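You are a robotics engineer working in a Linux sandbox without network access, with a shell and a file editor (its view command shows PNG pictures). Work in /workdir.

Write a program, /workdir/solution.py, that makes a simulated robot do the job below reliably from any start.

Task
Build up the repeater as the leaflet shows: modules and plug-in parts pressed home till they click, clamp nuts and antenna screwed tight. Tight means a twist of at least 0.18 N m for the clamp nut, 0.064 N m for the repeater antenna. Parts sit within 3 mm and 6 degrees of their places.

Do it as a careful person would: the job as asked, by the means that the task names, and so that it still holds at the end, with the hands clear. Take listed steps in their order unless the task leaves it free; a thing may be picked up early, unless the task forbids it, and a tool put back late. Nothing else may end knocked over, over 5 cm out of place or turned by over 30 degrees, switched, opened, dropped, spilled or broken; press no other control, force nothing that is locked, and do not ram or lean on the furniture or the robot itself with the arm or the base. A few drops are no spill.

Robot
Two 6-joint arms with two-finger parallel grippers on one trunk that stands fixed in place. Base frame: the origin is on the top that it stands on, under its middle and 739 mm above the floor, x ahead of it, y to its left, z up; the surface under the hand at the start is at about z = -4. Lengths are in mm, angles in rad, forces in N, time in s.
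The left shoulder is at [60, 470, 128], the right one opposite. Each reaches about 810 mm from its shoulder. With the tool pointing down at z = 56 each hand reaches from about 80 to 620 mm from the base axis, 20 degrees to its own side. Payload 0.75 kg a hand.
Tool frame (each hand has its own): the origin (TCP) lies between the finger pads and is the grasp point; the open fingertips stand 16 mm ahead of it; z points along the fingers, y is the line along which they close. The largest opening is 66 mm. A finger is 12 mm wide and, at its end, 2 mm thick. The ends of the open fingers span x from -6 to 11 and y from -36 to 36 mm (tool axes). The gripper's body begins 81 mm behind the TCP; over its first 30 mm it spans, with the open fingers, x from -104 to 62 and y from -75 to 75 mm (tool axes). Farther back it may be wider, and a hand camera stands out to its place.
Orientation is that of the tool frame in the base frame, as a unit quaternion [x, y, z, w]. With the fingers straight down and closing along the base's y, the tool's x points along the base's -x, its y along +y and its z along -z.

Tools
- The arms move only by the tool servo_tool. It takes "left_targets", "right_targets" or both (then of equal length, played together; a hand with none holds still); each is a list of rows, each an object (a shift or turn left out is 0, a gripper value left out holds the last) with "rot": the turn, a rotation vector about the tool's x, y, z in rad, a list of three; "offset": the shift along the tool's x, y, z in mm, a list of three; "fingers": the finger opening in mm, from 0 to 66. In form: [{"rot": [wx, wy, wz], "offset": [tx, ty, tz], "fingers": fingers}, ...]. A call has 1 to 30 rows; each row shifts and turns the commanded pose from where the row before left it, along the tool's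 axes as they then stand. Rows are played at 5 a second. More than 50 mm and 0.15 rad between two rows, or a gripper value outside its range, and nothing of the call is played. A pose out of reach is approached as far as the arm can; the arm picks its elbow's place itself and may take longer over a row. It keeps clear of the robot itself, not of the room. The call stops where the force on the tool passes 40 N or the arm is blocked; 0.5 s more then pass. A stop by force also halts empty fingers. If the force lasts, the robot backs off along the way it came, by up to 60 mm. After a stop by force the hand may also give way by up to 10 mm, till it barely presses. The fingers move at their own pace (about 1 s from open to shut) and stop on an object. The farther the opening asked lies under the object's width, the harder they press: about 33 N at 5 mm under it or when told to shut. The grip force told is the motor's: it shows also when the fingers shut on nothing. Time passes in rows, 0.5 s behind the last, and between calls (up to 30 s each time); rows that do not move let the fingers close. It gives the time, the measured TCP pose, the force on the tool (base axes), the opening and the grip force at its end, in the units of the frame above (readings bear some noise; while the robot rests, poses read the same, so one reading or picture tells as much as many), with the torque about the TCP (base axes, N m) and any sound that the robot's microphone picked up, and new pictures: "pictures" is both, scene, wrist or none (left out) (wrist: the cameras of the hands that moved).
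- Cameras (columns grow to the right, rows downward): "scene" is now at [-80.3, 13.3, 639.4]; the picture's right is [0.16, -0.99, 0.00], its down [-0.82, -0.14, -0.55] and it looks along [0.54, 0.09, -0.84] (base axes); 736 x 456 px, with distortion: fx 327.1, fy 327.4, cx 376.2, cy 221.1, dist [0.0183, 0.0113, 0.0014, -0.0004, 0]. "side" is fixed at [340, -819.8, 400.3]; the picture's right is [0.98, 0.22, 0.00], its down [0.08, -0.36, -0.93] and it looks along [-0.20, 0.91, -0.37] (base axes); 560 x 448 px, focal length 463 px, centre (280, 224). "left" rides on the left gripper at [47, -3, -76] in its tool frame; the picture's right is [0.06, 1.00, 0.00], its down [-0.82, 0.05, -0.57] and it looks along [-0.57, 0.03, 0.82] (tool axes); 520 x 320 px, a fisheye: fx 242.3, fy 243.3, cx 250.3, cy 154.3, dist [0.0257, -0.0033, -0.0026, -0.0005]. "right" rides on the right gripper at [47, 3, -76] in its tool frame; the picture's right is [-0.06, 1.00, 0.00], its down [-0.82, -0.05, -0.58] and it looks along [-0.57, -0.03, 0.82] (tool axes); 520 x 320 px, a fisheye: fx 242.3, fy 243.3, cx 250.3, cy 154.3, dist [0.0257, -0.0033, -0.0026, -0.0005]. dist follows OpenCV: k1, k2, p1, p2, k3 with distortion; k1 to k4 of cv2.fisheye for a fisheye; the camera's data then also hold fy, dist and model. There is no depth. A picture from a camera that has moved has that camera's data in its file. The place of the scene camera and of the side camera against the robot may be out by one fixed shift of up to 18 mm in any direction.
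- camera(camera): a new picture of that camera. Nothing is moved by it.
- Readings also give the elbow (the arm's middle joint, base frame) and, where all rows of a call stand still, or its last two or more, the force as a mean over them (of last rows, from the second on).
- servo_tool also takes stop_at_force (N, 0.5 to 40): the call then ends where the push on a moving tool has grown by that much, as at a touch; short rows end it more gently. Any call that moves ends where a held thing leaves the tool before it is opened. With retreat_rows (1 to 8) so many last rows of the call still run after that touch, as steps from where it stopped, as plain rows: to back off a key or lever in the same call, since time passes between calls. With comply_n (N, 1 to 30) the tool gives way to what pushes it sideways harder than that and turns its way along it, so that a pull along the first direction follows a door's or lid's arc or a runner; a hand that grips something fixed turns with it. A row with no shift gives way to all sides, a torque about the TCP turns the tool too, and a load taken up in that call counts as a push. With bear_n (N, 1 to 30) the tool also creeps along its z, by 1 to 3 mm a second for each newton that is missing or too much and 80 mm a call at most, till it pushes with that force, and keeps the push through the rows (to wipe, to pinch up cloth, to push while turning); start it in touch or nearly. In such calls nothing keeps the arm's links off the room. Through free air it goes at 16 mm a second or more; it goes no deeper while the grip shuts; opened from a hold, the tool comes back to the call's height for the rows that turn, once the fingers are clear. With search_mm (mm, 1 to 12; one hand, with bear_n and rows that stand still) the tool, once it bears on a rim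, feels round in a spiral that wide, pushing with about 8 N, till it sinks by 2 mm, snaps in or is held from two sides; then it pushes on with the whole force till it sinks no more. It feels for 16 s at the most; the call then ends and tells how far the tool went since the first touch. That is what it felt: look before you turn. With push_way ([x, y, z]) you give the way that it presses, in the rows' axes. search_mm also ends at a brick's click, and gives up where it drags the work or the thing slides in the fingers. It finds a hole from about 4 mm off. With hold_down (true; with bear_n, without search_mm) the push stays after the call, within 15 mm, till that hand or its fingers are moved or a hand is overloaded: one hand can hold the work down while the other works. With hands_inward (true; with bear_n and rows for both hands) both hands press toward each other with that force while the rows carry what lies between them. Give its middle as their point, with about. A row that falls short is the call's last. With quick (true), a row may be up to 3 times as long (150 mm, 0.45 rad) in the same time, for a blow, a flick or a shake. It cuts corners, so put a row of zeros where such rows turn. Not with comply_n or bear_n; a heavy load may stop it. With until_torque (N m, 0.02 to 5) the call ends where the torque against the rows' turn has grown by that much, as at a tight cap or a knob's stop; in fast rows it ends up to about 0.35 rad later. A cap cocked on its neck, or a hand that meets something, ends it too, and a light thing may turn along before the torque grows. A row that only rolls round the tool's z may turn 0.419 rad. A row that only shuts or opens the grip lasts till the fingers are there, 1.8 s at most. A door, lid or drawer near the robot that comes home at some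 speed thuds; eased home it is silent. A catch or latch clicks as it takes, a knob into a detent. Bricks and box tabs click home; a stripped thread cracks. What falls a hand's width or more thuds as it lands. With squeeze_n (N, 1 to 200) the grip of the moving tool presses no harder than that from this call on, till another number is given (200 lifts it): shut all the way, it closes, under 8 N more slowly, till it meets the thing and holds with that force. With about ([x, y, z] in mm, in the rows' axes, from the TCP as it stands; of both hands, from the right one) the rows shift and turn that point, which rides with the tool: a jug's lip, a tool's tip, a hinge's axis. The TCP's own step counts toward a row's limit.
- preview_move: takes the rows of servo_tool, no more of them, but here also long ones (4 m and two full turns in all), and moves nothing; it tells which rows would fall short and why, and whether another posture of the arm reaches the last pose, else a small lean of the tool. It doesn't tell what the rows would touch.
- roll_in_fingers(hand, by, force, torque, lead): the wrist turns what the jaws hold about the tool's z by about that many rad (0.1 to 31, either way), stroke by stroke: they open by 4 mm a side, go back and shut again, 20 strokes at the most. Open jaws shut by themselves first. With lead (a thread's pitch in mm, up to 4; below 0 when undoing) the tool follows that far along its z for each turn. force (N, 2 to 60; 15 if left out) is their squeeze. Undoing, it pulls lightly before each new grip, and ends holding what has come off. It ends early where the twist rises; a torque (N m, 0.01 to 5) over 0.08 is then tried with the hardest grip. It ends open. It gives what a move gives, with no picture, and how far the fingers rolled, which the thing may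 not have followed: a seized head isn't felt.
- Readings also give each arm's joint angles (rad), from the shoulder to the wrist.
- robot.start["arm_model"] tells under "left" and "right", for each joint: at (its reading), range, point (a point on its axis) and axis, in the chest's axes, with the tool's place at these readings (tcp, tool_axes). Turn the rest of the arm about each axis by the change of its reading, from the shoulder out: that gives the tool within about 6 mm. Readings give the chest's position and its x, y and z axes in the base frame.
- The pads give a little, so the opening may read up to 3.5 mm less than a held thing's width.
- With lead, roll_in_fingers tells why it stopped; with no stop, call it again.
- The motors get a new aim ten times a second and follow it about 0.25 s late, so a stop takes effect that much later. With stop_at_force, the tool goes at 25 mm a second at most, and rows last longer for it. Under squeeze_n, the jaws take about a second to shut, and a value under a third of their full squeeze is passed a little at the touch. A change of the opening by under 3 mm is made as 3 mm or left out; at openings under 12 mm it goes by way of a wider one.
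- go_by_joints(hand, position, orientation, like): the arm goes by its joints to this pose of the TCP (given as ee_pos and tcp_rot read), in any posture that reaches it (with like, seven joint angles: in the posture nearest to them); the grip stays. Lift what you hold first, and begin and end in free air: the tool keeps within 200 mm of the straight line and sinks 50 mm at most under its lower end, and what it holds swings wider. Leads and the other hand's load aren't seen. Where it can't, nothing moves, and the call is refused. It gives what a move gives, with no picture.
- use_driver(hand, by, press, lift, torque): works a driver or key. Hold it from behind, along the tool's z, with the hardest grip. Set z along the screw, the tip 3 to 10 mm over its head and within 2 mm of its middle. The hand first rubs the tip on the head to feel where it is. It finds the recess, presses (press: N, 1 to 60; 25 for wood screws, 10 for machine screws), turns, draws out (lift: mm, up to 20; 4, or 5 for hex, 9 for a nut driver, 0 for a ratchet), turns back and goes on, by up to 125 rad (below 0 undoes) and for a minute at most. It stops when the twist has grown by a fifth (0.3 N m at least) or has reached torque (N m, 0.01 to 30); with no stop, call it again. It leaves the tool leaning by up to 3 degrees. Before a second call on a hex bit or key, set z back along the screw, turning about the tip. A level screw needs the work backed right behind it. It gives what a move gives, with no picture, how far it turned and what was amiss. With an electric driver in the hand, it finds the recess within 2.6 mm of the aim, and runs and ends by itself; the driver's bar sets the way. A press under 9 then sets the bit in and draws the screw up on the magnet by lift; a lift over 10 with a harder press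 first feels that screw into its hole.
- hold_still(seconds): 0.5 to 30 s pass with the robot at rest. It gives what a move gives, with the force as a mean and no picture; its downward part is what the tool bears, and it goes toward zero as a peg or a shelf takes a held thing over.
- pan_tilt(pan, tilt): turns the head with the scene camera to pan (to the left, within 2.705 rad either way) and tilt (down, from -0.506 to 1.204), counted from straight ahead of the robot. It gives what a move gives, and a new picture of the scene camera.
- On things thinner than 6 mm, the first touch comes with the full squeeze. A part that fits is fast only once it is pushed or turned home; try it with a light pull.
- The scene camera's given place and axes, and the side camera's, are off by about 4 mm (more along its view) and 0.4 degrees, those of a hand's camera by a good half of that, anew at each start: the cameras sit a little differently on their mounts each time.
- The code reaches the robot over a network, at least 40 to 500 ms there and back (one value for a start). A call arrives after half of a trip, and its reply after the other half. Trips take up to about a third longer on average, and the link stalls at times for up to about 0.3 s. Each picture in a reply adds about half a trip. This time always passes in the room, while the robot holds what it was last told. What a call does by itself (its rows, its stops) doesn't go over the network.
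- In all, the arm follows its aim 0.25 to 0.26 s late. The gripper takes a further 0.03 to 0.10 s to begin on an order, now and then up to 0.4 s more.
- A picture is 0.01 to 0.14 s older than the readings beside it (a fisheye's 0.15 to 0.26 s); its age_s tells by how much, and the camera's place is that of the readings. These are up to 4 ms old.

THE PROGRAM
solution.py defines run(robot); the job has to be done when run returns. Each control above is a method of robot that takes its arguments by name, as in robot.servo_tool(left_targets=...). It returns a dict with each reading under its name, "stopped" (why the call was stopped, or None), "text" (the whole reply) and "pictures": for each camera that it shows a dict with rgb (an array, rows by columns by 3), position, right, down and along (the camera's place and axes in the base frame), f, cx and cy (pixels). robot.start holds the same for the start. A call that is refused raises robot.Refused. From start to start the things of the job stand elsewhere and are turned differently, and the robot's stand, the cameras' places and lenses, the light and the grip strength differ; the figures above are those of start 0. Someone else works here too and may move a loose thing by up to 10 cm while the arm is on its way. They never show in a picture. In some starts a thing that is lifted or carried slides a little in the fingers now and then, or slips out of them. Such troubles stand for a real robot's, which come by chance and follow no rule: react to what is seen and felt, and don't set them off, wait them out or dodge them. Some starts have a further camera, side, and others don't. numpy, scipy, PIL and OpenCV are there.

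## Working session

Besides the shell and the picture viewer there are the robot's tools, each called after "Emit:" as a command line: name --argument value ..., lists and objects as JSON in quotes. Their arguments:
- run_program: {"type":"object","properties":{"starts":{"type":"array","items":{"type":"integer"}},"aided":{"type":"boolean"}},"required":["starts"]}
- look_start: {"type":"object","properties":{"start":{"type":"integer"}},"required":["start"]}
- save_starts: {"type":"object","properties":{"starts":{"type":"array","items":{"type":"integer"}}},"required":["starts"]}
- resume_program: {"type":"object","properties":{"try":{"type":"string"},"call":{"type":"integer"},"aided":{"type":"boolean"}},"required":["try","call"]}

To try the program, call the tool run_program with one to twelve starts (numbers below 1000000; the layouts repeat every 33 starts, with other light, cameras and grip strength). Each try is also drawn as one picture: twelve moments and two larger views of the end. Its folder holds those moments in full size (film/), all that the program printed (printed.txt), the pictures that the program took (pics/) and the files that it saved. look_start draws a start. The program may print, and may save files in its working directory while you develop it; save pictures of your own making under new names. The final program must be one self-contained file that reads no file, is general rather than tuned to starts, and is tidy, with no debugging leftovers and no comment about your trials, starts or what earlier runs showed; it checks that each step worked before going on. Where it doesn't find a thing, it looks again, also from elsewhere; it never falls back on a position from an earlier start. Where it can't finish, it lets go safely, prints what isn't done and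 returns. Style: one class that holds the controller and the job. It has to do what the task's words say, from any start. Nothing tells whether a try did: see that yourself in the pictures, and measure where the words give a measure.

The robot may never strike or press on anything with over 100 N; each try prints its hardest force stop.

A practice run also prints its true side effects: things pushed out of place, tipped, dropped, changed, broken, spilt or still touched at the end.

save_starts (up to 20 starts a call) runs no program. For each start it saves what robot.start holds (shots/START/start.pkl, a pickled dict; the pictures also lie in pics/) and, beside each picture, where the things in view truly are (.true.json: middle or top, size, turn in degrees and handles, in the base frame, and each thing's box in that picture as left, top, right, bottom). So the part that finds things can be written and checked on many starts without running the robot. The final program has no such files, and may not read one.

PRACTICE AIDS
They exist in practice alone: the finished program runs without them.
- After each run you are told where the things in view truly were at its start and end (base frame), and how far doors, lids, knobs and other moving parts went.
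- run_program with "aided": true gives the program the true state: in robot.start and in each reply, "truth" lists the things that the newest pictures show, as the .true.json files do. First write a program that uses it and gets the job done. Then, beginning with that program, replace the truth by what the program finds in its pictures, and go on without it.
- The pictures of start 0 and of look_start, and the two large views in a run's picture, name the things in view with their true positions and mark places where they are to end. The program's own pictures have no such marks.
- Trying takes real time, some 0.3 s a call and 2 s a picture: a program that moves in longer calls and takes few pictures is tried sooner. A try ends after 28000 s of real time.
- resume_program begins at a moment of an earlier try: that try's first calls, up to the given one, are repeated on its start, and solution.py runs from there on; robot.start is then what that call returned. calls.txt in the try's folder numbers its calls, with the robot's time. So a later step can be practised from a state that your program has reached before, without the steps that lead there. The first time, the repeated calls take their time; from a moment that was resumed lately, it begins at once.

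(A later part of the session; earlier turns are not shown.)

```bash
cd /workdir && cat src/p8_handle.py
```

```text
    # ------------------------------------------------------------ handling

    def check_grip(self, hand):
        """Finds in the last picture how the held part sits in the fingers. A single unclear picture is passed over."""
        part, tool = self.held, self.tool(hand)
        view = make_view(self.reading["pictures"][hand])
        view.pose, view.leniency = tool @ nudged(self.mounts[hand], self.state[MOUNTS[hand]]), 0.5
        result, slid = find_grip(view, part, tool, self.grips, max(self.shares[-2:]))
        self.shares.append(result.share)
        if max(self.shares[-2:]) < UNCLEAR or self.opening(hand) < 3:
            raise RuntimeError("it is not seen in the fingers")
        if result.share >= UNCLEAR:
            # The outline of the dark knob tells little of its distance.
            pose = plumbed(view, part, result.pose, tool @ self.grips[0]) if part.kind == "knob" else result.pose
            self.grip = inverse(tool) @ pose
            if slid:
                self.grips[1:] = *self.grips[1:][-1:], self.grip
        part.pose = tool @ self.grip

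    def approach(self, part, hand, pose, opening):
        """Takes the tool to a pose near the part, and finds the part anew from there."""
        self.travel(hand, joints_for(hand, pose), fingers=opening, pictures="wrist")
        view = self.last_view(hand)
        view.leniency = 0.4
        result = refit([view], part, part.pose, RESTING * 1.5, self.hiders(part))
        if result.found[0] < 0.5 * result.sought[0] - 3:
            raise RuntimeError("it is not where it was")
        if result.share > 0.5 and result.sought[0] > 10:
            part.pose = result.pose

    def pick(self, part, move):
        """Takes the part up. Grasps like this one count as a little worse from now on, so that a new attempt differs."""
        hand, grasps = move.hand, part.grasps
        alike = (grasps.poses[:, :3, 2] @ (part.twins @ move.grasp)[:, :3, 2].T).max(1) > 0.96
        grasps.costs = grasps.costs + 0.6 * (alike & (grasps.widths == move.width))
        self.approach(part, hand, part.pose @ move.grasp @ shift(z=-STANDOFF), OPEN)
        goal = part.pose @ move.grasp
        self.glide(hand, goal @ shift(z=-STANDOFF + 8), 3, fingers=min(move.width + PICK_GAPE, OPEN))
        self.trim(hand)
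        self.glide(hand, goal, 6, 2)
        self.settle(hand)
        self.fingers(hand, 0)
        part.misses = part.misses + 1 if self.opening(hand) < 3 else 0
        if part.misses > 1:
            part.ruled_out.append(place(part.pose, part.middle))
            part.pose = None
        if abs(self.opening(hand) - move.width + 1) > 4:
            raise RuntimeError("the fingers did not close on it")
        grip = inverse(self.tool(hand)) @ part.pose
        grip[1, 3] -= place(grip, move.grasp[:3, 3])[1]
        self.held, self.grip = part, grip @ inverse(move.twin)
        self.grips, self.shares = [self.grip], [0.72]
        self.glide(hand, shift(z=part.lift) @ goal, 8, 2, pictures="wrist")
        self.check_grip(hand)
        if self.shares[-1] < UNCLEAR:
            self.grope(part, hand, goal @ self.grip)
            raise RuntimeError("it has slid too far in the fingers")

    def let_go(self, hand, gape):
        """Opens the fingers by the gape and draws them back."""
        self.relax(hand, 1.0)
        part, self.held = self.held, None
        part.pose = self.tool(hand) @ self.grip
        self.fingers(hand, min(self.opening(hand) + gape + 1, OPEN))

    def put(self, part, hand, pose):
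        self.travel(hand, joints_for(hand, shift(z=25) @ pose @ inverse(self.grip)), pictures="wrist")
        self.check_grip(hand)
        self.check_room(hand, pose)
        goal = pose @ inverse(self.grip)
        self.glide(hand, shift(z=7) @ goal, 6)
        self.trim(hand)
        self.glide(hand, shift(z=-1.5) @ goal, 3)
        self.let_go(hand, PICK_GAPE)
        part.pose = pose
        self.glide(hand, goal @ shift(z=-STANDOFF), 8)

    def grope(self, part, hand, pose):
        """Lowers a part that may hang lower than is known toward a pose, and lets go once it bears on something."""
        lags = [np.inf] * 2
        for goal in between(tool_at(hand, self.goals[hand]), pose @ inverse(self.grip), 5):
            self.glide(hand, goal, 3)
            lags.append(self.lag(hand)[2])
            if lags[-1] > lags[-3] + 7:
                break
        self.let_go(hand, PICK_GAPE)
        part.pose = pose
        self.glide(hand, leaned(hand, self.tool(hand) @ shift(z=-STANDOFF)), 8)

    def lay_down(self, part, hand):
        """Sets the held part on the table, as low as its grip allows."""
        rests = turn("y", np.pi + np.arange(-75, 76, 3) * DEG) @ self.grip
        rests[:, :3, 3] -= place(rests, part.middle)
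        rests[:, 2, 3] -= place(rests, part.balls[:, :3])[..., 2].min(1)
        stops, seen = self.stops_for(part, rests), self.shares[-1] >= UNCLEAR
        tools = stops @ inverse(self.grip)
        joints = joints_for(hand, np.array([tools, shift(z=40 if seen else part.lift + 10) @ tools, tools @ shift(z=-STANDOFF)]))
        cost = (20 * place(stops, part.middle)[:, 2] / part.size.max() + 0.01 * rows_for(joints[0] - self.joints(hand))
                + 20 * np.maximum(0.2 - joint_room(joints).min(0), 0))
        order, bodies = np.argsort(cost), self.bodies(part)
        order = order[joint_room(joints[:, order]).min(0) > -0.05]
        for batch in np.array_split(order, len(order) // 100 + 1):
            good = batch[self.room_at(hand, joints[0, batch], min(self.opening(hand) + PICK_GAPE, OPEN), bodies) > -0.5]
            if len(good) and seen:
                return self.put(part, hand, stops[good[0]])
            if len(good):
                self.travel(hand, joints[1, good[0]])
                return self.grope(part, hand, stops[good[0]])
        raise RuntimeError("there is no room to set it down")

    def drag(self, part):
        """Drags a part that can't be gripped into the open, with the fingertips on its top."""
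        touch, planned = self.plan_drag(part), part.pose
        hand, push = touch.hand, 15 if part.size.max() > 100 else 6
        self.approach(part, hand, shift(z=30) @ touch.pose, touch.width)
        start = shift(*place(part.pose, part.middle)[:2] - place(planned, part.middle)[:2]) @ touch.pose
        self.glide(hand, shift(z=12) @ start, 4)
        self.trim(hand)
        self.glide(hand, shift(z=3) @ start, 3)
        self.glide(hand, start, 2, 3, push=push)
        self.glide(hand, shift(*touch.way) @ start, 4, 2, push=push)
        if self.lag(hand)[2] > -4:
            part.pose = shift(*(touch.way + self.lag(hand)[:3])[:2]) @ part.pose
        self.glide(hand, shift(*touch.way + 30 * EZ) @ start, 8)

    def find_seat(self, part, hand):
        """The part's seat, as the last picture shows it from where the hand is reckoned to be."""
        view = self.last_view(hand)
        self.register(view)
        seat = self.camera_of(view, self.state) @ inverse(view.pose) @ self.chassis() @ part.seat
        if self.held:
            self.check_grip(hand)
        hosts = [host for host in self.parts[:4] if host.seated and part.kind in PLUGS
                 and abs(host.seat[0, 3] - part.seat[0, 3]) < 30]
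        if hosts:
            spread = [0.8, 0.8, 0.4, 0.003, 0.003, 0.006]
            found = [refit([view], host, seat @ inverse(part.seat) @ host.seat, spread, self.hiders(host)).pose
                     @ inverse(host.seat) @ part.seat for host in hosts]
            seat = nudged(seat, np.mean([difference(pose, seat) for pose in found], 0))
        return seat

    def landing(self, part, hand, rim):
        """By the last picture: the seat, where the held part is from it, how high it stands and whether it is in."""
        seat = self.find_seat(part, hand)
        tool = inverse(seat) @ self.tool(hand)
        miss = step_of(tool @ self.grip)
        height = miss[2] + abs(miss[[4, 3]]) @ part.size[:2] / 2
        off = norm(miss[:2])
        if part.kind in TORQUES:
            entered = off < 2.6 and -3 < miss[2] - part.proud < (1.8 if part.kind == "nut" else 5.5 - 1.5 * off)
        else:
            entered = off < 5 and height < (rim - 6.7 if part.kind == "knob" else max(rim - 3.2, part.proud + 2.3))
        return Record(seat=seat, miss=miss[:3], height=height, entered=entered)

    def hover(self, part, hand):
        """Brings the held part over its seat, and gives that."""
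        seat = self.chassis() @ part.seat
        self.check_room(hand, shift(z=part.lift - 15) @ seat)
        self.travel(hand, joints_for(hand, shift(z=part.lift) @ seat @ inverse(self.grip)), pictures="wrist")
        seat = self.find_seat(part, hand)
        self.check_room(hand, shift(z=part.depth + 5) @ seat)
        self.glide(hand, shift(z=part.depth + 11) @ seat @ inverse(self.grip), 8, 2, pictures="wrist")
        self.trim(hand)
        return self.find_seat(part, hand)

    def check_room(self, hand, pose):
        """Makes sure that the hand can bring the held part, as that sits in the fingers now, to a pose."""
        tool = pose @ inverse(self.grip)
        room = clearance(balls_at(tool, np.r_[HAND_BALLS, finger_balls(self.opening(hand))]), self.bodies())
        if room < -2.5 or joint_room(joints_for(hand, tool)) < -0.08:
            raise RuntimeError("it has slid too far in the fingers")

    def check_hold(self, part, hand, seat):
        """Makes sure that the part is held well enough to be seated."""
        self.check_room(hand, seat @ shift(z=part.proud))
        if clearance(np.r_[FINGER_TIP - 2 * EZ, 0][None], [(part.model, self.grip)]) > 0:
            raise RuntimeError("it hangs by its edge")

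    def insert(self, part, hand):
        """Lowers the held part into its seat. Where it lands on the rim, the next likeliest place is tried."""
        seat, rim, (dip, push) = self.hover(part, hand), part.depth, LANDINGS[part.kind]
        offsets, bias = np.stack(np.mgrid[-7:7.1:0.25, -7:7.1:0.25], -1), np.zeros(2)
        chances = (3 + norm(offsets) ** 2 / 2 + 0.6 * (offsets @ self.grip[1, :2]) ** 2) ** -2
        for _ in range(14):
            self.check_hold(part, hand, seat)
            aim = offsets.reshape(-1, 2)[ndimage.gaussian_filter(chances, 3).argmax()]
            above, near, down = seat @ shift(*aim - bias, rim + np.array([4, 3 - dip, -dip])) @ inverse(self.grip)
            self.glide(hand, above, 2)
            if part.kind == "knob":
                self.feel(hand)
            else:
                lower = shift(z=-np.clip(self.lag(hand)[2] - 1, 0, 7))
                self.glide(hand, lower @ near, 1.2)
                self.glide(hand, lower @ down, 1, 2, push=push, pictures="wrist")
            bias += 0.6 * np.clip(self.lag(hand)[:3] @ seat[:3, :2] - bias, -2.5, 2.5)
            landing = self.landing(part, hand, rim)
            if landing.entered and part.kind in PLUGS:
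                self.push_home(hand, shift(z=-max(landing.miss[2], 2)) @ self.tool(hand), 13, 31)
                if not self.clicked:
                    self.relax(hand, 6, pictures="wrist")
                    landing = self.landing(part, hand, rim)
            # The tall key would tip over if it were let go before it clicks.
            if self.clicked or (landing.entered and (part.kind != "key" or landing.miss[2] < 2.5)):
                break
            seat, rim = landing.seat, min(max(landing.height, rim + 0.2), part.depth + (0 if part.kind == "module" else 3))
            chances *= 1 - 0.85 * np.exp(-(norm(offsets - landing.miss[:2]) / 1.1) ** 4)
            chances *= 1 - 0.3 * np.exp(-norm(offsets - aim) ** 2)
            self.relax(hand)
            self.glide(hand, shift(z=8) @ self.tool(hand), 3)
        else:
            raise RuntimeError("it does not go in")
        if part.kind not in PLUGS:
            self.sink(part, hand, landing.seat @ shift(*landing.miss[:2], part.proud) @ inverse(self.grip))
        self.let_go(hand, SEAT_GAPE + 1)
        self.check_seat(part, hand)

    def sink(self, part, hand, pose):
        """Lowers a part that has entered its seat till it rests there, as it should at this tool pose."""
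        # The ends of the dark antenna are hard to see, so it is felt whether it stands on something.
        probe = 7 * (part.kind == "antenna")
        self.glide(hand, shift(z=-probe) @ pose, 1.5, 2, push=6 if part.kind == "module" else 2)
        height = (self.tool(hand) - pose)[2, 3]
        if height > 7 or (probe and height < -probe / 2):
            raise RuntimeError("it does not come to rest in its seat")

    def feel(self, hand):
        """Lowers the held part lightly, and feels round till it sinks."""
        self.command("servo_tool", **{f"{hand}_targets": [{}] * 3}, bear_n=4, search_mm=3.5,
                     push_way=(-self.tool(hand)[2, :3]).tolist())
        self.take_aim(hand)
        self.relax(hand, 5, pictures="wrist")

    def push_home(self, hand, pose, push, hardest):
        """Pushes down toward a tool pose, harder whenever it stalls, till there is a click; gives the height left."""
        height, limit = (self.tool(hand) - pose)[2, 3], min(hardest, 32)
        while not self.clicked and height > -4 and push < hardest and norm(self.reading[f"{hand}_contact_force"]) < limit:
            self.glide(hand, shift(z=max(height - 2, 0)) @ pose, 2, 3, push=push)
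            height, before = (self.tool(hand) - pose)[2, 3], height
            push += 5 if before - height < 1.5 else 2
        return height

    def check_seat(self, part, hand):
        """Draws the open hand back, and looks whether the part stands in its seat."""
        self.glide(hand, leaned(hand, self.tool(hand) @ shift(z=-STANDOFF)), 6, 2, pictures="wrist")
        view = self.last_view(hand)
        view.leniency = 0.5
        self.register(view)
        sway = 1.5 + part.tilt * 6
        result = refit([view], part, part.pose, np.array([sway, sway, 3, part.tilt / 2, part.tilt / 2, 0.02]), self.hiders(part), 3)
        part.pose = result.pose
        if not self.clicked and not (result.share > 0.45 and self.in_seat(part)):
            raise RuntimeError("it does not stand in its seat")

    def in_seat(self, part):
        """Whether the part stands in its seat, if not yet home. The antenna's foot is hard to see, so its middle counts."""
        pose = max(inverse(self.chassis() @ part.seat) @ part.pose @ part.twins, key=lambda pose: pose[0, 0])
        level, play = (part.middle[2], 7) if part.kind == "antenna" else (part.top - part.size[2], 5)
        off, turned = norm(place(pose, level * EZ)[:2]), step_of(pose)[3:]
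        return off < 4.5 and -5 < pose[2, 3] < part.proud + play and norm(turned[:2]) < part.tilt and abs(turned[2]) < 0.25

    def press(self, part):
        """Presses a part that stands in its seat home with the shut fingertips."""
        seat = self.chassis() @ part.seat
        touch = self.plan_touch(part, seat, place(seat, min(part.top, 60) * EZ))
        if touch is None:
            raise RuntimeError("no hand can press it")
        self.travel(touch.hand, joints_for(touch.hand, shift(z=30) @ touch.pose), fingers=0)
        self.glide(touch.hand, shift(z=part.proud + 1) @ touch.pose, 3)
        height = self.push_home(touch.hand, touch.pose, 6, 50)
        self.glide(touch.hand, shift(z=30) @ touch.pose, 8)
        if not self.clicked and not -4 < height < 1:
            raise RuntimeError("it does not click")

    def roll(self, hand, angle, **options):
        """Turns the tool about its own axis."""
        count = int(abs(angle) / 0.41) + 1
        self.aims[hand], self.goals[hand] = self.aims[hand] @ turn("z", angle), self.goals[hand] + (0, 0, 0, 0, 0, angle)
        self.command("servo_tool", **{f"{hand}_targets": [{"rot": [0, 0, angle / count]}] * count}, **options)

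    def stroke(self, part, hand, pose, angle, push=0.0, **options):
        """Grips a part at a tool pose, turns it and goes back open; gives whether its twist ended the turn."""
        start = joints_for(hand, leaned(hand, pose))
        self.relax(hand, goal=start)
        self.fingers(hand, 0)
        if abs(self.opening(hand) - part.grasps.widths[0]) > 3:
            raise RuntimeError("the fingers did not close on it")
        if push:
            self.relax(hand, push, self.goals[hand])
        self.roll(hand, angle, **options)
        stop = self.reading["stopped"]
        if push and not stop:
            self.relax(hand, goal=self.goals[hand])
        self.fingers(hand, part.size[0] + PICK_GAPE)
        if stop and "torque" not in stop:
            raise RuntimeError(stop)
        if stop:
            self.take_aim(hand)
        self.roll(hand, start[5] - self.goals[hand][5])
        return bool(stop)

    def screw(self, part):
        """Runs a part down its thread and tightens it."""
        hold = shift(z=max(part.top - 24, 3.5) + FINGER_TIP[2]) @ turn("y", np.pi)
        seat, torque = self.chassis() @ part.seat, TORQUES[part.kind]
        hand = min(HANDS, key=lambda hand: norm(seat[:3, 3] - SHOULDERS[hand]))
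        start = turn("z", joints_for(hand, seat @ hold)[5] + STROKE / 2) @ shift(z=np.clip((part.pose - seat)[2, 3], 0, part.proud))
        above = leaned(hand, seat @ start @ hold @ shift(z=-STANDOFF))
        self.travel(hand, joints_for(hand, above), fingers=part.size[0] + PICK_GAPE, pictures="wrist")
        seat = self.find_seat(part, hand)
        part.pose = seat @ start
        self.glide(hand, leaned(hand, part.pose @ hold), 6, 2)
        self.settle(hand)
        for count in range(14):
            grasp = part.pose @ hold @ shift(-part.size[0] / 10)
            if (self.stroke(part, hand, part.pose @ hold, STROKE, 3.0 * (count == 0), until_torque=0.6 * torque)
                    and any(self.stroke(part, hand, grasp, 1.0, until_torque=1.05 * torque) for _ in range(4))):
                break
            part.pose[2, 3] = max(part.pose[2, 3] - PITCH * STROKE / (2 * np.pi), seat[2, 3])
        else:
            raise RuntimeError("it does not get tight")
        # A stop turns the hand back a little, so the last strokes go on till the pads slip.
        for _ in range(3):
            self.stroke(part, hand, grasp, 0.6)
        reckoned = part.pose[2, 3]
        self.check_seat(part, hand)
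        if min(reckoned, part.pose[2, 3]) > seat[2, 3] + 3.4:
            raise RuntimeError("it is tight before it is down")
```

```bash
cd /workdir && cat src/p9_job.py && cat src/p6_class.py
```

```text
    # ------------------------------------------------------------ the whole job

    def back_off(self):
        """After a mishap: frees the busy hand, and sets down what it holds."""
        hand, part = self.busy, self.held
        if hand is None:
            return
        self.relax(hand)
        if part and self.opening(hand) < 3:
            part.pose, self.held = self.tool(hand) @ self.grip, None
            middle = place(part.pose, part.middle)
            part.pose[:3, 3] += on_top(middle[None], self.supports(part))[0] + 10 * EZ - middle
        elif part and self.clicked:
            self.let_go(hand, 0)
        close = self.room_at(hand, self.joints(hand), self.opening(hand), self.bodies()) < 10
        if self.held:
            if close:
                self.glide(hand, leaned(hand, shift(z=part.lift - 10) @ self.tool(hand)), 6)
            self.lay_down(part, hand)
        elif close:
            self.fingers(hand, min(self.opening(hand) + 4, OPEN))
            self.glide(hand, leaned(hand, self.tool(hand) @ shift(z=-STANDOFF)), 6)

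    def uncover(self, part):
        """Sets loose parts that lie on this one, or on its trace, aside; gives whether there were any."""
        moved = False
        for other in self.parts:
            pose = part.trace if part.pose is None else part.pose
            if other is part or other.seated or other.pose is None or pose is None:
                continue
            if part.pose is None and np.median(other.size) < 0.7 * np.median(part.size):
                continue
            if (clearance(balls_at(other.pose, other.balls), [(part.model, pose)]) < 12
                    and self.inspect(other, []) and (part.pose is None or lies_on(other, part))):
                move = self.plan(other, aside=True)
                if move:
                    self.pick(other, move)
                    self.put(other, move.hand, move.stop)
                    moved = True
        return moved

    def fetch(self, part):
        """Takes the part up so that it can be seated, if need be by way of the table; gives the hand."""
        for _ in range(7):
            move = self.plan(part)
            if move is None:
                self.drag(part)
                self.locate(part)
                continue
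            self.pick(part, move)
            if move.stop is None:
                return move.hand
            self.put(part, move.hand, move.stop)
        raise RuntimeError("no grasp leads to its place")

    def install(self, part):
        """Takes a part from wherever it is to its seat and makes it fast."""
        if not self.clicked:
            self.uncover(part)
            self.locate(part)
            if self.uncover(part):
                self.locate(part)
            if not self.in_seat(part):
                self.insert(part, self.fetch(part))
        if part.kind in TORQUES:
            self.screw(part)
        elif part.kind != "bar" and not self.clicked:
            self.press(part)
        part.pose, part.seated, self.clicked = self.chassis() @ part.seat, True, False

    def attempt(self, what, step, *arguments):
        """Does a step, and anew after each mishap; gives whether it got done."""
        for count in range(ATTEMPTS):
            try:
                if count:
                    self.back_off()
                step(*arguments)
                return True
            except (RuntimeError, ValueError, IndexError, cv2.error, self.robot.Refused) as trouble:
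                print(f"{what}, attempt {count + 1}: {trouble}")
        return False

    def withdraw(self):
        self.back_off()
        self.park()

    def build(self):
        """Fits the parts in the leaflet's order, as far as it gets, and takes the hands away."""
        self.find_mounts()
        if self.attempt("looking round", self.take_stock):
            for part in self.parts:
                if not self.attempt(part.name, self.install, part):
                    break
        if not self.attempt("withdrawing", self.withdraw):
            print("Not done: taking the hands away.")
        undone = [part.name for part in self.parts if not part.seated]
        print(f"Not done: {', '.join(undone)}." if undone else "The repeater is built up.")


def run(robot):
    RepeaterJob(robot).build()


# ---------------------------------------------------------------- the job

# What the pictures calibrate: the joints' zeros, the cameras' mounts and the places of bench, chassis and tray.
ZEROS = {"left": slice(0, 6), "right": slice(6, 12)}
MOUNTS = {"left": slice(12, 18), "right": slice(18, 24)}
BENCH_PLACE, CHASSIS_PLACE, TRAY_PLACE = slice(24, 28), slice(28, 31), slice(31, 34)
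FIRST_DOUBT = np.r_[[0.012, 0.012, 0.012, 0.035, 0.035, 0.035] * 2, [2, 2, 2, 0.004, 0.004, 0.004] * 2,
                    12, 12, 6, 0.04, 7, 7, 0.03, 0.1, 0.1, 0.001]
DRIFT = np.r_[[0.0003] * 12, [0.03, 0.03, 0.03, 0.0001, 0.0001, 0.0001] * 2,
              0.02, 0.02, 0.02, 0, 0.15, 0.15, 0.001, 0.1, 0.1, 0.0005]
SHOVE = np.array([12, 12, 0.06])
OPEN, PICK_GAPE, SEAT_GAPE = 66.0, 12.0, 3.0
REGRASP, ATTEMPTS, UNCLEAR = 4.0, 8, 0.4
LEVER = np.array([1, 1, 1, 150, 150, 150])
# How far below the rim of its seat a part is aimed as it lands, and with what push.
LANDINGS = {**dict.fromkeys(PLUGS, (6, 7)), "module": (6, 1), "bar": (6, 1), "nut": (2, 1), "antenna": (7, 2)}
TORQUES, PITCH, STROKE = {"nut": 0.18, "antenna": 0.064}, 1.0, 5.3
# Points of the bench that each hand looks at in a survey, and its bearing in degrees.
OUTLOOKS = {"right": [(330, -150, 0), (150, 30, 180), (300, 160, 120), (390, 240, 40), (420, 10, 90)],
            "left": [(60, -150, 0), (20, 80, 180), (-60, 0, -90), (-150, -140, -90), (-280, 80, -60), (-450, 0, 0)]}


class RepeaterJob:
    """Drives the robot and builds the repeater."""

    def __init__(self, robot):
        self.robot, self.reading = robot, robot.start
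        self.state, self.doubt = np.zeros(len(FIRST_DOUBT)), np.diag(FIRST_DOUBT ** 2)
        self.aims = dict.fromkeys(HANDS)
        self.senses = {hand: np.zeros(6) for hand in HANDS}
        self.push, self.clicked, self.jolted = 0.0, False, set()
        self.goals, self.mounts, self.dice = {}, {}, np.random.default_rng(0)
        self.parts, self.pads = kit(), []
        self.held = self.grip = self.busy = None
        self.grips, self.shares = [], []

    # ------------------------------------------------------------ where things are

    def read_pose(self, hand):
        return pose_of(self.reading[f"{hand}_ee_pos"], Rotation.from_quat(self.reading[f"{hand}_tcp_rot"]).as_matrix())

    def joints(self, hand):
        return joints_for(hand, self.read_pose(hand)) + self.state[ZEROS[hand]]

    def tool(self, hand):
        return tool_at(hand, self.joints(hand))

    def opening(self, hand):
        return self.reading[f"{hand}_grip_width"]

    def bench(self, state=None):
        x, y, z, yaw = (self.state if state is None else state)[BENCH_PLACE]
        return shift(x, y, z) @ turn("z", yaw)

    def chassis(self, state=None):
        x, y, yaw = (self.state if state is None else state)[CHASSIS_PLACE]
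        return self.bench(state) @ shift(x, y) @ turn("z", yaw)

    def tray(self, state=None):
        x, y, yaw = (self.state if state is None else state)[TRAY_PLACE]
        return self.bench(state) @ shift(*TRAY_AT + (x, y, 0)) @ turn("z", yaw) @ shift(*-TRAY_AT)

    def bodies(self, without=None):
        """Everything that stands in the way, as (model, pose) pairs."""
        bench = self.bench()
        fixed = [(TABLE, bench), (TRAY, self.tray()), (ROOM, bench), (OTHER_KIT, bench), (CHASSIS, self.chassis()),
                 (LEAFLET, bench @ LEAFLET_AT), (STAND, np.eye(4)), *ARM_BASES, *self.pads]
        return fixed + [(part.model, part.pose) for part in self.parts
                        if part.pose is not None and part is not without and part is not self.held]

    def hiders(self, without=None):
        """What may hide things from a camera, as (model, pose) pairs."""
        return [(CHASSIS, self.chassis()), (TRAY, self.tray()), (TABLE, shift(z=-3) @ self.bench()),
                *((shape, shift(z=-3) @ pose) for shape, pose in self.pads)] + [
            (part.model, part.pose) for part in self.parts if part.pose is not None and part is not without]

    def own_room(self, hand, joints, width):
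        """How much nearer to the arm's base the robot, which goes by its readings, would let the hand come."""
        tools = tool_at(hand, joints - self.state[ZEROS[hand]])
        return clearance(balls_at(tools, np.r_[HAND_BALLS, finger_balls(width)]), ARM_BASES, 40.0) - 10

    def room_at(self, hand, joints, width, bodies):
        """How much room the arm has at each of these joint angles; less than none where it would pick another posture."""
        _, fore, tool = arm_frames(hand, joints)
        balls = [balls_at(tool, np.r_[HAND_BALLS, finger_balls(width)]), balls_at(fore, FOREARM_BALLS)]
        if self.held:
            balls.append(balls_at(tool @ self.grip, self.held.balls))
        room = np.minimum(clearance(np.concatenate(balls, -2), bodies), self.own_room(hand, joints, width))
        return np.where(abs(joints_for(hand, tool) - joints).max(-1) < 0.01, room, -99)

    # ------------------------------------------------------------ moving

    def play(self, hand, path, fingers=None, push=0.0, **options):
        """Moves along true joint angles, one row each, and ends pushing down with about this force."""
        if self.aims[hand] is None:
            self.take_aim(hand)
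        rows = []
        for goal, self.push in zip(path, np.linspace(self.push, push, len(path) + 1)[1:]):
            self.senses[hand] = np.clip(self.senses[hand] + (goal - self.goals[hand]) / 0.0007, -1, 1)
            self.goals[hand] = goal
            for pose in between(self.aims[hand], self.aim_for(hand, goal), 49, 0.148):
                step = step_of(inverse(self.aims[hand]) @ pose)
                if norm(step[:3]) < 0.6 and norm(step[3:]) < 0.006:
                    rows.append({})
                else:
                    rows.append({"offset": step[:3].tolist(), "rot": step[3:].tolist()})
                    self.aims[hand] = pose
        if fingers is not None:
            rows[0]["fingers"] = float(fingers)
        chunks = np.array_split(rows, (len(rows) + 29) // 30)
        for chunk in chunks:
            extra = options if chunk is chunks[-1] else {**options, "pictures": "none"}
            self.command("servo_tool", **{f"{hand}_targets": list(chunk)}, **extra)
            if self.reading["stopped"]:
                raise RuntimeError(self.reading["stopped"])
            if "out of reach" in self.reading["text"]:
                self.jolted.add(hand)
                if norm(self.lag(hand) * LEVER) > 10 + push:
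                    self.take_aim(hand)
                    raise RuntimeError("out of reach")

    def command(self, control, **arguments):
        """Calls a control and keeps its reply. After a stop the commanded poses are the measured ones."""
        self.reading = getattr(self.robot, control)(**arguments)
        self.clicked |= any("heard" in line and ("snap" in line or "click" in line)
                            for line in self.reading["text"].splitlines())
        if self.reading["stopped"]:
            self.push, self.jolted = 0.0, set(HANDS)
            for hand in HANDS:
                self.aims[hand], self.goals[hand] = self.read_pose(hand), self.joints(hand)

    def aim_for(self, hand, goal):
        """The pose to command so that the joints, with their sag and friction, come to the goal."""
        sag = sag_of(hand, goal, self.push)
        trail = (FRICTION + FRICTION_SHARE * abs(sag)) * self.senses[hand]
        return tool_at(hand, goal - self.state[ZEROS[hand]] - sag + trail)

    def take_aim(self, hand):
        """Sets the commanded pose, from which rows count, to a known one."""
        self.goals[hand], self.senses[hand] = self.joints(hand), np.zeros(6)
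        aim = self.aims[hand] = self.aim_for(hand, self.goals[hand])
        self.jolted.discard(hand)
        self.command("go_by_joints", hand=hand, position=aim[:3, 3].tolist(), like=list(self.reading[f"{hand}_joint angles"]),
                     orientation=Rotation.from_matrix(aim[:3, :3]).as_quat().tolist())

    def lag(self, hand):
        """The step from the tool's goal to where it is."""
        return difference(self.tool(hand), tool_at(hand, self.goals[hand]))

    def trim(self, hand):
        """Learns from where a move through free air ended."""
        lag = self.lag(hand)
        self.aims[hand] = nudged(self.aims[hand], lag * np.clip(norm(lag * LEVER) / 7, 0.3, 0.9))
        if norm(lag * LEVER) > 9:
            self.jolted.add(hand)

    def settle(self, hand):
        """Brings the tool nearer to its goal, from a little above it, if it has come to rest off it."""
        goal = tool_at(hand, self.goals[hand])
        for _ in range(2):
            if 2.5 < norm(self.lag(hand)[:3]) < 10:
                self.glide(hand, shift(z=8 + max(self.lag(hand)[2], 0)) @ goal, 2, 2)
                self.trim(hand)
                self.glide(hand, goal, 1.5, 2)
        if norm(self.lag(hand)[:3]) > 5:
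            raise RuntimeError("the fingers are blocked")

    def route(self, hand, goal):
        """The shortest free path of joint angles to the goal, by way of some postures around the straight one."""
        if joint_room(goal) < -0.1:
            raise RuntimeError("out of reach")
        ends, bodies, width = np.array([self.joints(hand), goal]), self.bodies(), self.opening(hand)
        tools = tool_at(hand, ends)
        ends = joints_for(hand, tools)
        rooms = self.room_at(hand, ends, width, bodies)

        def free(start, end):
            dense = np.linspace(start, end, 2 * len(joint_path(start, end)) + 1)
            away = norm(tool_at(hand, dense)[:, None, :3, 3] - tools[:, :3, 3])
            return (self.room_at(hand, dense, width, bodies) >= np.minimum((rooms - 1.5 + 0.15 * away).min(1), 15)).all()

        scatter = self.dice.random((3, 150, 6))
        near = ends[0] + scatter[0] * (goal - ends[0]) + scatter[1] - 0.5 + scatter[2, :, :1] * (0, -0.7, 0, 0, 0, 0)
        near = np.vstack([joints_for(hand, shift(z=z) @ tools) for z in (40, 90, 160)] + [PARKED, near])
        near = np.clip(near, JOINTS_LOW, JOINTS_HIGH)
        stops = np.r_[ends, near[self.room_at(hand, near, width, bodies) > 8]]
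        lengths, tested = rows_for(stops[:, None] - stops) + 3, set()
        for _ in range(400):
            before, way = csgraph.dijkstra(lengths, indices=1, return_predecessors=True)[1], [0]
            if before[0] < 0:
                break
            while way[-1] != 1:
                way.append(before[way[-1]])
            legs = list(zip(way, way[1:]))
            blocked = [(a, b) for a, b in legs if (a, b) not in tested and not free(stops[a], stops[b])]
            if not blocked:
                return np.vstack([[*joint_path(stops[a], stops[b]), stops[b]] for a, b in legs])
            tested.update(legs)
            for a, b in blocked:
                lengths[a, b] = lengths[b, a] = 0
        raise RuntimeError("no free way for the arm")

    def travel(self, hand, goal, **options):
        """Takes a hand to these joint angles, after the other one has made room."""
        if self.busy != hand:
            self.park()
        self.busy = hand
        if hand in self.jolted:
            self.take_aim(hand)
        self.play(hand, [*self.route(hand, goal), goal], **options)
        self.trim(hand)

    def glide(self, hand, pose, stride=12, rests=0, **options):
        """Moves the tool straight to a pose, by the stride in each row."""
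        path = joints_for(hand, between(tool_at(hand, self.goals[hand]), pose, stride))
        if joint_room(path).min() < -0.1:
            raise RuntimeError("out of reach")
        self.play(hand, [*path] + [path[-1]] * rests, **options)

    def relax(self, hand, push=0.0, goal=None, **options):
        """Lets the arm rest without strain where it is, or at joint angles nearby."""
        self.goals[hand], self.senses[hand] = self.joints(hand) if goal is None else goal, np.zeros(6)
        self.play(hand, [self.goals[hand]] * 2, push=push, **options)

    def fingers(self, hand, width, **options):
        self.command("servo_tool", **{f"{hand}_targets": [{"fingers": float(width)}, {}]}, **options)

    # ------------------------------------------------------------ seeing

    def camera_of(self, view, state, jitter=np.zeros(6)):
        """The true pose of a view's camera by a calibration."""
        if view.hand is None:
            return nudged(view.given, jitter)
        tool = tool_at(view.hand, view.joints + state[ZEROS[view.hand]] + jitter)
        return tool @ nudged(self.mounts[view.hand], state[MOUNTS[view.hand]])

    def last_view(self, camera):
        """The view of the last reply, with the robot's own parts marked as not clear."""
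        view = make_view(self.reading["pictures"][camera])
        view.hand, view.given = camera if camera in HANDS else None, view.pose
        if view.hand:
            view.joints = joints_for(camera, self.read_pose(camera))
            view.pose = self.camera_of(view, self.state)
            if self.held:
                self.held.pose = self.tool(camera) @ self.grip
            corners = place(inverse(view.pose) @ self.tool(camera), finger_corners(self.opening(camera), FINGER[:, 0]))
            cover(view, np.concatenate([corners[:, 1:], corners[:, :-1]], 2).reshape(-1, 8, 3), 3)
        return view

    def register(self, view, tries=3):
        """Finds the view's true pose by the chassis and the tray, and learns from it."""
        size = len(self.state)
        self.doubt = self.doubt + np.diag(DRIFT ** 2)
        jitter = (0.0008 + 0.08 * stretch(view.joints), 0.0008) if view.hand else (7, 0.007)
        root = np.diag(np.r_[np.zeros(size), np.repeat(jitter, 3)])
        root[:size, :size] = np.linalg.cholesky(self.doubt)
        hiders = self.hiders()
        modules = [(part, self.hiders(part)) for part in self.parts if part.seated and part.kind == "module"]

        def sights_at(x):
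            state = self.state + x[:size]
            camera, chassis = self.camera_of(view, state, x[size:]), self.chassis(state)
            return [sight_of(view, CHASSIS, chassis, camera, hiders[1:]),
                    sight_of(view, TRAY, self.tray(state), camera, hiders[:1] + hiders[2:]),
                    *(sight_of(view, part.model, chassis @ part.seat, camera, others) for part, others in modules)]

        result = fit(sights_at, root, tries)
        for own, sights in ((CHASSIS_PLACE, np.arange(len(modules) + 2) != 1), (TRAY_PLACE, [1])):
            if view.hand and result.found[sights].sum() < 0.5 * result.sought[sights].sum() - 5:
                shoved = fit(sights_at, np.c_[root, np.eye(len(root))[:, own] * SHOVE], tries)
                result = shoved if shoved.share > result.share + 0.1 else result
        good = result.share > 0.55 and result.found.sum() > 40
        if good:
            self.state, self.doubt = self.state + result.x[:size], result.cov[:size, :size]
            view.pose = self.camera_of(view, self.state, result.x[size:])
            for part in self.parts:
                part.pose = self.chassis() @ part.seat if part.seated else part.pose
        return good

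    def find_mounts(self):
        """Finds where each hand's camera sits by the fingers in its first picture."""
        for hand in HANDS:
            view = make_view(self.reading["pictures"][hand])
            self.mounts[hand] = inverse(self.read_pose(hand)) @ view.pose
            fingers, own = fingers_model(self.opening(hand)), MOUNTS[hand]
            result, mount = max(((fit(lambda x: [sight_of(view, fingers, np.eye(4), nudged(mount, x))], FIRST_DOUBT[own], 4), mount)
                                 for mount in self.mounts[hand] @ shift(z=np.arange(-9, 13, 3))),
                                key=lambda pair: pair[0].share - 0.004 * pair[0].strain ** 2)
            if result.share > 0.6:
                self.mounts[hand], self.state[own], self.doubt[own, own] = mount, result.x, result.cov

    def find_bench(self, view):
        """Finds the dark chassis beside the light tray."""
        x, y = np.meshgrid(np.arange(-160, 441, 4), np.arange(-120, 121, 4))
        pattern = np.float32((abs(x - TRAY_AT[0]) < 120) & (abs(y - TRAY_AT[1]) < 105)) - 0.4 * ((abs(x) < 135) & (abs(y) < 75))
        xs, ys, guesses = np.arange(-700, 900, 4), np.arange(0, 760, 4), []
        for yaw in np.arange(-120, -59, 3) * DEG:
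            frame = shift(z=20) @ turn("z", yaw)
            scores = cv2.matchTemplate(plan_of(view, frame, xs, ys)[0].mean(2), np.float32(pattern), cv2.TM_CCOEFF_NORMED)
            guesses += [(scores[j, i], *place(frame, at(xs[i] + 160, ys[j] + 120, -25)), yaw)
                        for j, i in np.argwhere(scores == ndimage.maximum_filter(scores, 15))]
        for _, *self.state[BENCH_PLACE] in sorted(guesses, reverse=True)[:25]:
            if self.register(view, 6):
                return True
        self.state[BENCH_PLACE] = 0
        return False

    def park(self):
        """Takes the arms out of the way."""
        for hand in HANDS:
            if hand not in self.goals:
                start = self.joints(hand)
                raised = start - (0, 0.2, 0, 0, 0, 0)
                self.play(hand, np.r_[joint_path(start, raised), joint_path(raised, PARKED)], fingers=OPEN)
        if self.busy:
            self.travel(self.busy, PARKED, fingers=OPEN)
            self.busy = None

    def look_at(self, hands, point, distance, side=EZ, bearing=None, without=None):
        """Takes a picture of a point, from as near to the given side as an arm can; None if none can."""
        yaw, pitch, roll, farther = (a.ravel() for a in np.meshgrid(
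            np.arange(0, 360, 20) * DEG, np.arange(-72, 49, 12) * DEG, (-0.4, 0, 0.4), (0, 40, 90)))
        gaze, reach = at(-np.sin(20 * DEG), 0, np.cos(20 * DEG)), distance + farther
        poses = shift(*point) @ turn("z", yaw) @ turn("y", np.pi - pitch) @ turn("x", roll)
        sides = -poses[:, :3, :3] @ gaze
        poses = poses @ shift(*-(HAND_CAMERA + np.outer(reach, gaze)).T)
        cost = 8 * norm(sides - unit(side)) + abs(roll) + 0.04 * farther + (0 if bearing is None else abs(wrap(yaw - bearing)))
        options, bodies = [], self.bodies()
        for hand in hands:
            joints = joints_for(hand, poses)
            costs = (cost + 0.3 * abs(joints - self.joints(hand)).sum(1) + 12 * stretch(joints)
                     + 0.01 * norm(point - SHOULDERS[hand]))
            order = [k for k in np.argsort(costs) if joint_room(joints[k]) > 0]
            for batch in np.array_split(order, len(order) // 60 + 1) if order else ():
                rays = point + sides[batch, None] * np.linspace(15, reach[batch], 20).T[..., None]
                good = batch[(self.room_at(hand, joints[batch], OPEN, bodies) > 18)
                             & (clearance(np.concatenate([rays, 0 * rays[..., :1]], -1), self.bodies(without)) > 2)]
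                if len(good):
                    options.append((costs[good[0]], hand, joints[good[0]]))
                    break
        if not options:
            return None
        _, hand, joints = min(options)
        self.travel(hand, joints, fingers=OPEN, pictures="wrist")
        view = self.last_view(hand)
        self.register(view)
        return view
```

```bash
cd /workdir && cat dev/spy.py && cat dev/build.py && cat dev/sum.py && cat dev/lg.sh
```

```text
# ---- dev instrumentation
exec(open('/workdir/dev/tools.py').read())
SPY=Record(job=None,n=0,f=None,ctx='')
def say(*a): SPY.job.robot.say(*[np.round(x,1) if isinstance(x,np.ndarray) and x.size>2 else x for x in a])
def keep(tag,**k):
    if SPY.f is None:SPY.f=open('spy.pkl','wb');os.makedirs('ov',exist_ok=True)
    j=SPY.job;pickle.dump((tag,j.robot.n,dict(k,parts=[(p.pose,p.seated) for p in j.parts],state=j.state)),SPY.f);SPY.f.flush()
def overlay(tag,sights):
    os.makedirs('ov',exist_ok=True);cv2.imwrite(f'ov/{SPY.job.robot.n:04d}_{tag.replace(" ","_")}.jpg',draw(sights,2,text=f'{os.getcwd().split("start")[-1]}#{SPY.job.robot.n} {tag}'),[1,80])
def B(p,T=None): return place(inverse(SPY.job.bench()),place(p.pose if T is None else T,p.middle)).round()
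def _wrap():
    global refit,recognise,fit,find_grip
    r0,c0,f0,h0=refit,recognise,fit,find_grip
    D=lambda part,a,b:step_of(inverse(a@shift(*part.middle))@b@shift(*part.middle))*U
    def fit(*a,**k):
        r=f0(*a,**k);SPY.fit=r;return r
    def refit(views,part,pose,spread,hiders=(),tries=2):
        r=r0(views,part,pose,spread,hiders,tries);who=sys._getframe(1).f_code.co_name;view=views[-1]
        if who not in('<genexpr>','<listcomp>','best_of','recognise','find_grip','check_neighbours','find_seat'):
            say(f' {who} {r.share:.2f}/{r.sought.sum():.0f}',D(part,pose,r.pose) if who=='pick' else step_of(inverse(SPY.job.chassis()@part.seat)@r.pose)*U)
            overlay(who,[sight_of(view,part.model,r.pose,hiders=hiders)]);keep(who,view=slim(view),name=part.name,pose=pose,out=r.pose,spread=spread)
        elif who=='find_seat' and r.share<.7:say(f' host {r.share:.2f}/{r.sought.sum():.0f}',D(part,pose,r.pose))
        elif who=='check_neighbours' and r.share<.55 and r.sought[0]>20:say(f' neighbour {part.name} {r.share:.2f}/{r.sought.sum():.0f}')
        return r
    def find_grip(view,part,tool,grips,expected):
        r,sl=h0(view,part,tool,grips,expected);grip=grips[-1];d=D(part,tool@grip,r.pose);say(f' {"SLID" if sl else "grip"} {r.share:.2f}/{r.sought.sum():.0f}',d)
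        overlay('grip',[sight_of(view,part.model,r.pose)]);keep('grip',view=slim(view),name=part.name,tool=tool,grip=grip,expected=expected,out=r.pose);return r,sl
    def recognise(views,part,feet,reach,hiders=(),guesses=()):
        r=c0(views,part,feet,reach,hiders,guesses);view=views[-1]
        if sys._getframe(1).f_code.co_name=='inspect':
            say(f' inspect {part.name} {view.hand} {r.belief:.2f}',r.sure,B(part,r.pose),r.pose[2,:3],r.shares.round(2).tolist());overlay('rec',[sight_of(view,part.model,r.pose,hiders=hiders)])
            keep('rec',view=slim(view),looks=len(views),name=part.name,feet=feet,reach=reach,out=r.pose,guesses=guesses)
        else:SPY.tried.setdefault(part.name,[]).append(r)
        return r
    J=RepeaterJob;g0=J.register
    def register(s,view,*a,**k):
        p=view.pose;ok=g0(s,view,*a,**k);r=SPY.fit
        say(' register',ok if r.sought.sum()>70 else 'True-few',r.shares.round(2).tolist(),r.sought.round().tolist(),difference(view.pose,p)*U,s.state[28:]*([1,1,57.3]*2));return ok
    J.register=register
    s0=J.search
    def search(s,parts,views):
        SPY.tried={};keep('search',views=[slim(v) for v in views],name=[p.name for p in parts],a=[p.ruled_out for p in parts]);old=[p.pose for p in parts];s0(s,parts,views)
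        for p,o in zip(parts,old):
            if len(parts)==1 or o is None or p.pose is None or norm(B(p)-B(p,o))>15:say(' found' if len(parts)>1 else 'SEARCH',p.name,None if p.pose is None else B(p),' '.join(f'{r.belief:.2f}'[1:]+'*'*(r.pose is p.pose) for r in SPY.tried.get(p.name,[])))
    J.search=search
    p0=J.plan
    def plan(s,part,*a,**k):
        snapshot(s);m=p0(s,part,*a,**k)
        if m is None:return say('NOPLAN',part.name)
        tl=lambda T:np.degrees(np.arccos(-T[2,2]))*np.sign(T[2,0]+1e-6);end=s.chassis()@part.seat@m.twin if m.stop is None else m.stop
        say(f'PLAN {part.name} {m.hand} w{m.width:.0f} c{m.cost:.1f} g{part.grasps.costs[m.index]:.1f} {tl(part.pose@m.grasp):.0f}>{tl(end@m.grasp):.0f}','seat' if m.stop is None else B(part,m.stop));return m
    J.plan=plan
    def tell(name):
        f=getattr(J,name)
        def g(s,*a,**k):
            say('CALL',name);r=f(s,*a,**k)
            if name=='plan_drag':say(' way',r.hand,r.way,r.pose[2,:3])
            return r
        setattr(J,name,g)
    for name in('plan_drag','lay_down','survey'):tell(name)
    f1=J.fingers
    def fingers(s,hand,w,**k):
        T=s.tool(hand);f1(s,hand,w,**k)
        if sys._getframe(1).f_code.co_name!='stroke':say(f' fingers {w:.0f} ->',s.opening(hand),'off',difference(T,tool_at(hand,s.goals[hand]))[:3],'moved',difference(s.tool(hand),T)[:3],s.reading[hand+'_grasp_force'])
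    J.fingers=fingers
    m0=J.landing
    def landing(s,part,hand,rim):
        m=m0(s,part,hand,rim);L=sys._getframe(1).f_locals
        say('miss',step_of(inverse(m.seat)@s.tool(hand)@s.grip)*U,F(s,hand),'IN' if m.entered else 'out','aim',L['aim'].round(1),'lag',(s.lag(hand)[:3]@m.seat[:3,:3]));return m
    J.landing=landing
    l0=J.glide
    def glide(s,hand,pose,*a,**k):
        l0(s,hand,pose,*a,**k);f=sys._getframe(1)
        if f.f_code.co_name=='push_home':say(' push' if s.held else ' press',hand,k['push'],difference(s.tool(hand),f.f_locals['pose'])[:3],F(s,hand))
        if f.f_code.co_name=='drag':say(' drag',s.lag(hand)[:3],F(s,hand))
    J.glide=glide
    t0=J.settle
    def settle(s,hand):
        if norm(s.lag(hand)[:3])>2.5:say(' settle',s.lag(hand)[:3],F(s,hand))
        t0(s,hand)
    J.settle=settle
    i0=J.attempt
    def attempt(s,what,step,*a):
        snapshot(s);say('BEGIN',what);r=i0(s,what,step,*a);say('DONE' if r else 'GAVE UP',what)
        return r
    J.attempt=attempt
    k0=J.stroke
    def stroke(s,part,hand,pose,angle,*a,**k):
        r=k0(s,part,hand,pose,angle,*a,**k);say(f' stroke {angle} {k.get("until_torque",0):.2f}',r,SPY.roll[-2]);return r
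    J.stroke=stroke;k1=J.roll;SPY.roll=[]
    def roll(s,hand,angle,**k):
        q=s.joints(hand)[5];g=tool_at(hand,s.goals[hand]);k1(s,hand,angle,**k);SPY.roll.append(f'{s.joints(hand)[5]-q:.2f} {difference(s.tool(hand),g)[:3].round(1)} {F(s,hand)} {s.reading[hand+"_wrist_torque"][2]} {s.opening(hand)} {s.reading[hand+"_grasp_force"]}')
    J.roll=roll
_wrap()
def F(j,h): return np.array(j.reading.get(h+'_mean force') or j.reading[h+'_contact_force'])
def snapshot(j):
    d={k:v for k,v in vars(j).items() if k not in('robot','reading','parts','held','views')};d['parts']=[{k:v for k,v in vars(p).items() if k in('pose','seated','trace')} for p in j.parts]
    d['held']=[p is j.held for p in j.parts];os.makedirs('snap',exist_ok=True);pickle.dump(d,open(f'snap/{j.robot.n}.pkl','wb'))
def print(*a,**k):
    import builtins
    if 'file' in k:return builtins.print(*a,**k)
    t=' '.join(map(str,a));e=sys.exc_info()[1]
    if e is not None:
        t=t.split(', attempt')[0]+' '+str(e).split('): ')[-1][:42]
        if not isinstance(e,RuntimeError):say('CRASH',traceback.format_exc());t='CRASH '+t
    say('MISHAP' if e else 'PRINT',t);builtins.print(f'#{SPY.job.robot.n}',t)
def run(robot):
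    robot=Rec(robot);j=SPY.job=RepeaterJob(robot)
    if not RESUME:return j.build()
    restore(j,RESUME)
    for p in j.parts:
        if not p.seated and (not j.attempt(p.name,j.install,p) or p.name==UNTIL):break
    j.attempt('withdrawing',j.withdraw)
RESUME=UNTIL=None
# build.py [tail.py]: writes solution.py = src/* (+ a dev tail)
import glob,sys
def text(): return ''.join(open(f).read() for f in sorted(glob.glob('/workdir/src/p*.py')))
if __name__=='__main__':
    t=text()
    for f in sys.argv[1:]: t+='\n\n'+open(f).read()
    compile(t,'solution.py','exec');open('/workdir/solution.py','w').write(t);print(len(t.split('\n')),'lines')
# sum.py regex RUN... : per part summary
import sys,re
for run in sys.argv[2:]:
    cur=None
    for l in open(f'/workdir/runs/{run}/dbg.txt'):
        m=re.match(r'#(\d+) (\d+) (.*)',l)
        if not m:continue
        n,t,s=int(m[1]),int(m[2]),m[3].strip();nums=lambda:[float(x) for x in re.findall(r'-?\d+\.?\d*',s)]
        if s.startswith('BEGIN'):cur=[f'{run[9:]}#{n} {s[6:]}:'];t0=t;name=s[6:]
        elif cur is None:continue
        elif s.startswith('PLAN'):cur.append('P'+re.search(r' (l|r)(eft|ight) w',s)[1]+re.search(r'w\d+',s)[0]+re.search(r' -?\d+>-?\d+',s)[0])
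        elif s.startswith('miss'):v=nums();cur.append(f'({v[0]:.1f},{v[1]:.1f} h{v[2]:.1f} f{v[8]:.0f})')
        elif s.startswith('SLID'):v=nums();cur.append(f'SLID{sum(x*x for x in v[2:5])**.5:.0f}/{sum(x*x for x in v[5:8])**.5:.0f}')
        elif s.startswith(('press','push')):v=nums();cur.append(f'{"pH"[s[1]=="u"]}{v[0]:.0f}:{v[3]:.0f}')
        elif s.startswith(('CALL','NOPLAN','SEARCH')):cur.append(s.split()[s[0]=='C'])
        elif s.startswith('settle'):v=nums();cur.append(f'set{v[2]:.0f}')
        elif s.startswith('inspect'):cur.append(f'i{nums()[0]*100:.0f}')
        elif 'heard' in s:cur.append('<'+re.search(r'heard: *(\w+)',s)[1]+'>')
        elif s.startswith('MISHAP'):cur.append('!'+s[7:][-38:])
        elif s.startswith('stroke'):v=nums();cur.append(f's{v[1]:.2f}{"T" if "True" in s else "F"}'.replace('0.','.') if v[1] else '')
        elif s.startswith(('DONE','GAVE')):
            if re.search(sys.argv[1],name):print(' '.join(filter(None,cur)),f'{t-t0}s',s[:4]*(s[0]=='G'))
            cur=None
#!/bin/bash
# lg.sh RUN FROM TO [exclude-regex]
awk -F'[# ]' -v a=$2 -v b=$3 '$2>=a && $2<=b' /workdir/runs/$1/dbg.txt | grep -v -E "${4:-SNAP|register True}" | sed 's/  */ /g;s/\[ /[/g;s/ \]/]/g' | cut -c1-${W:-140}
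```

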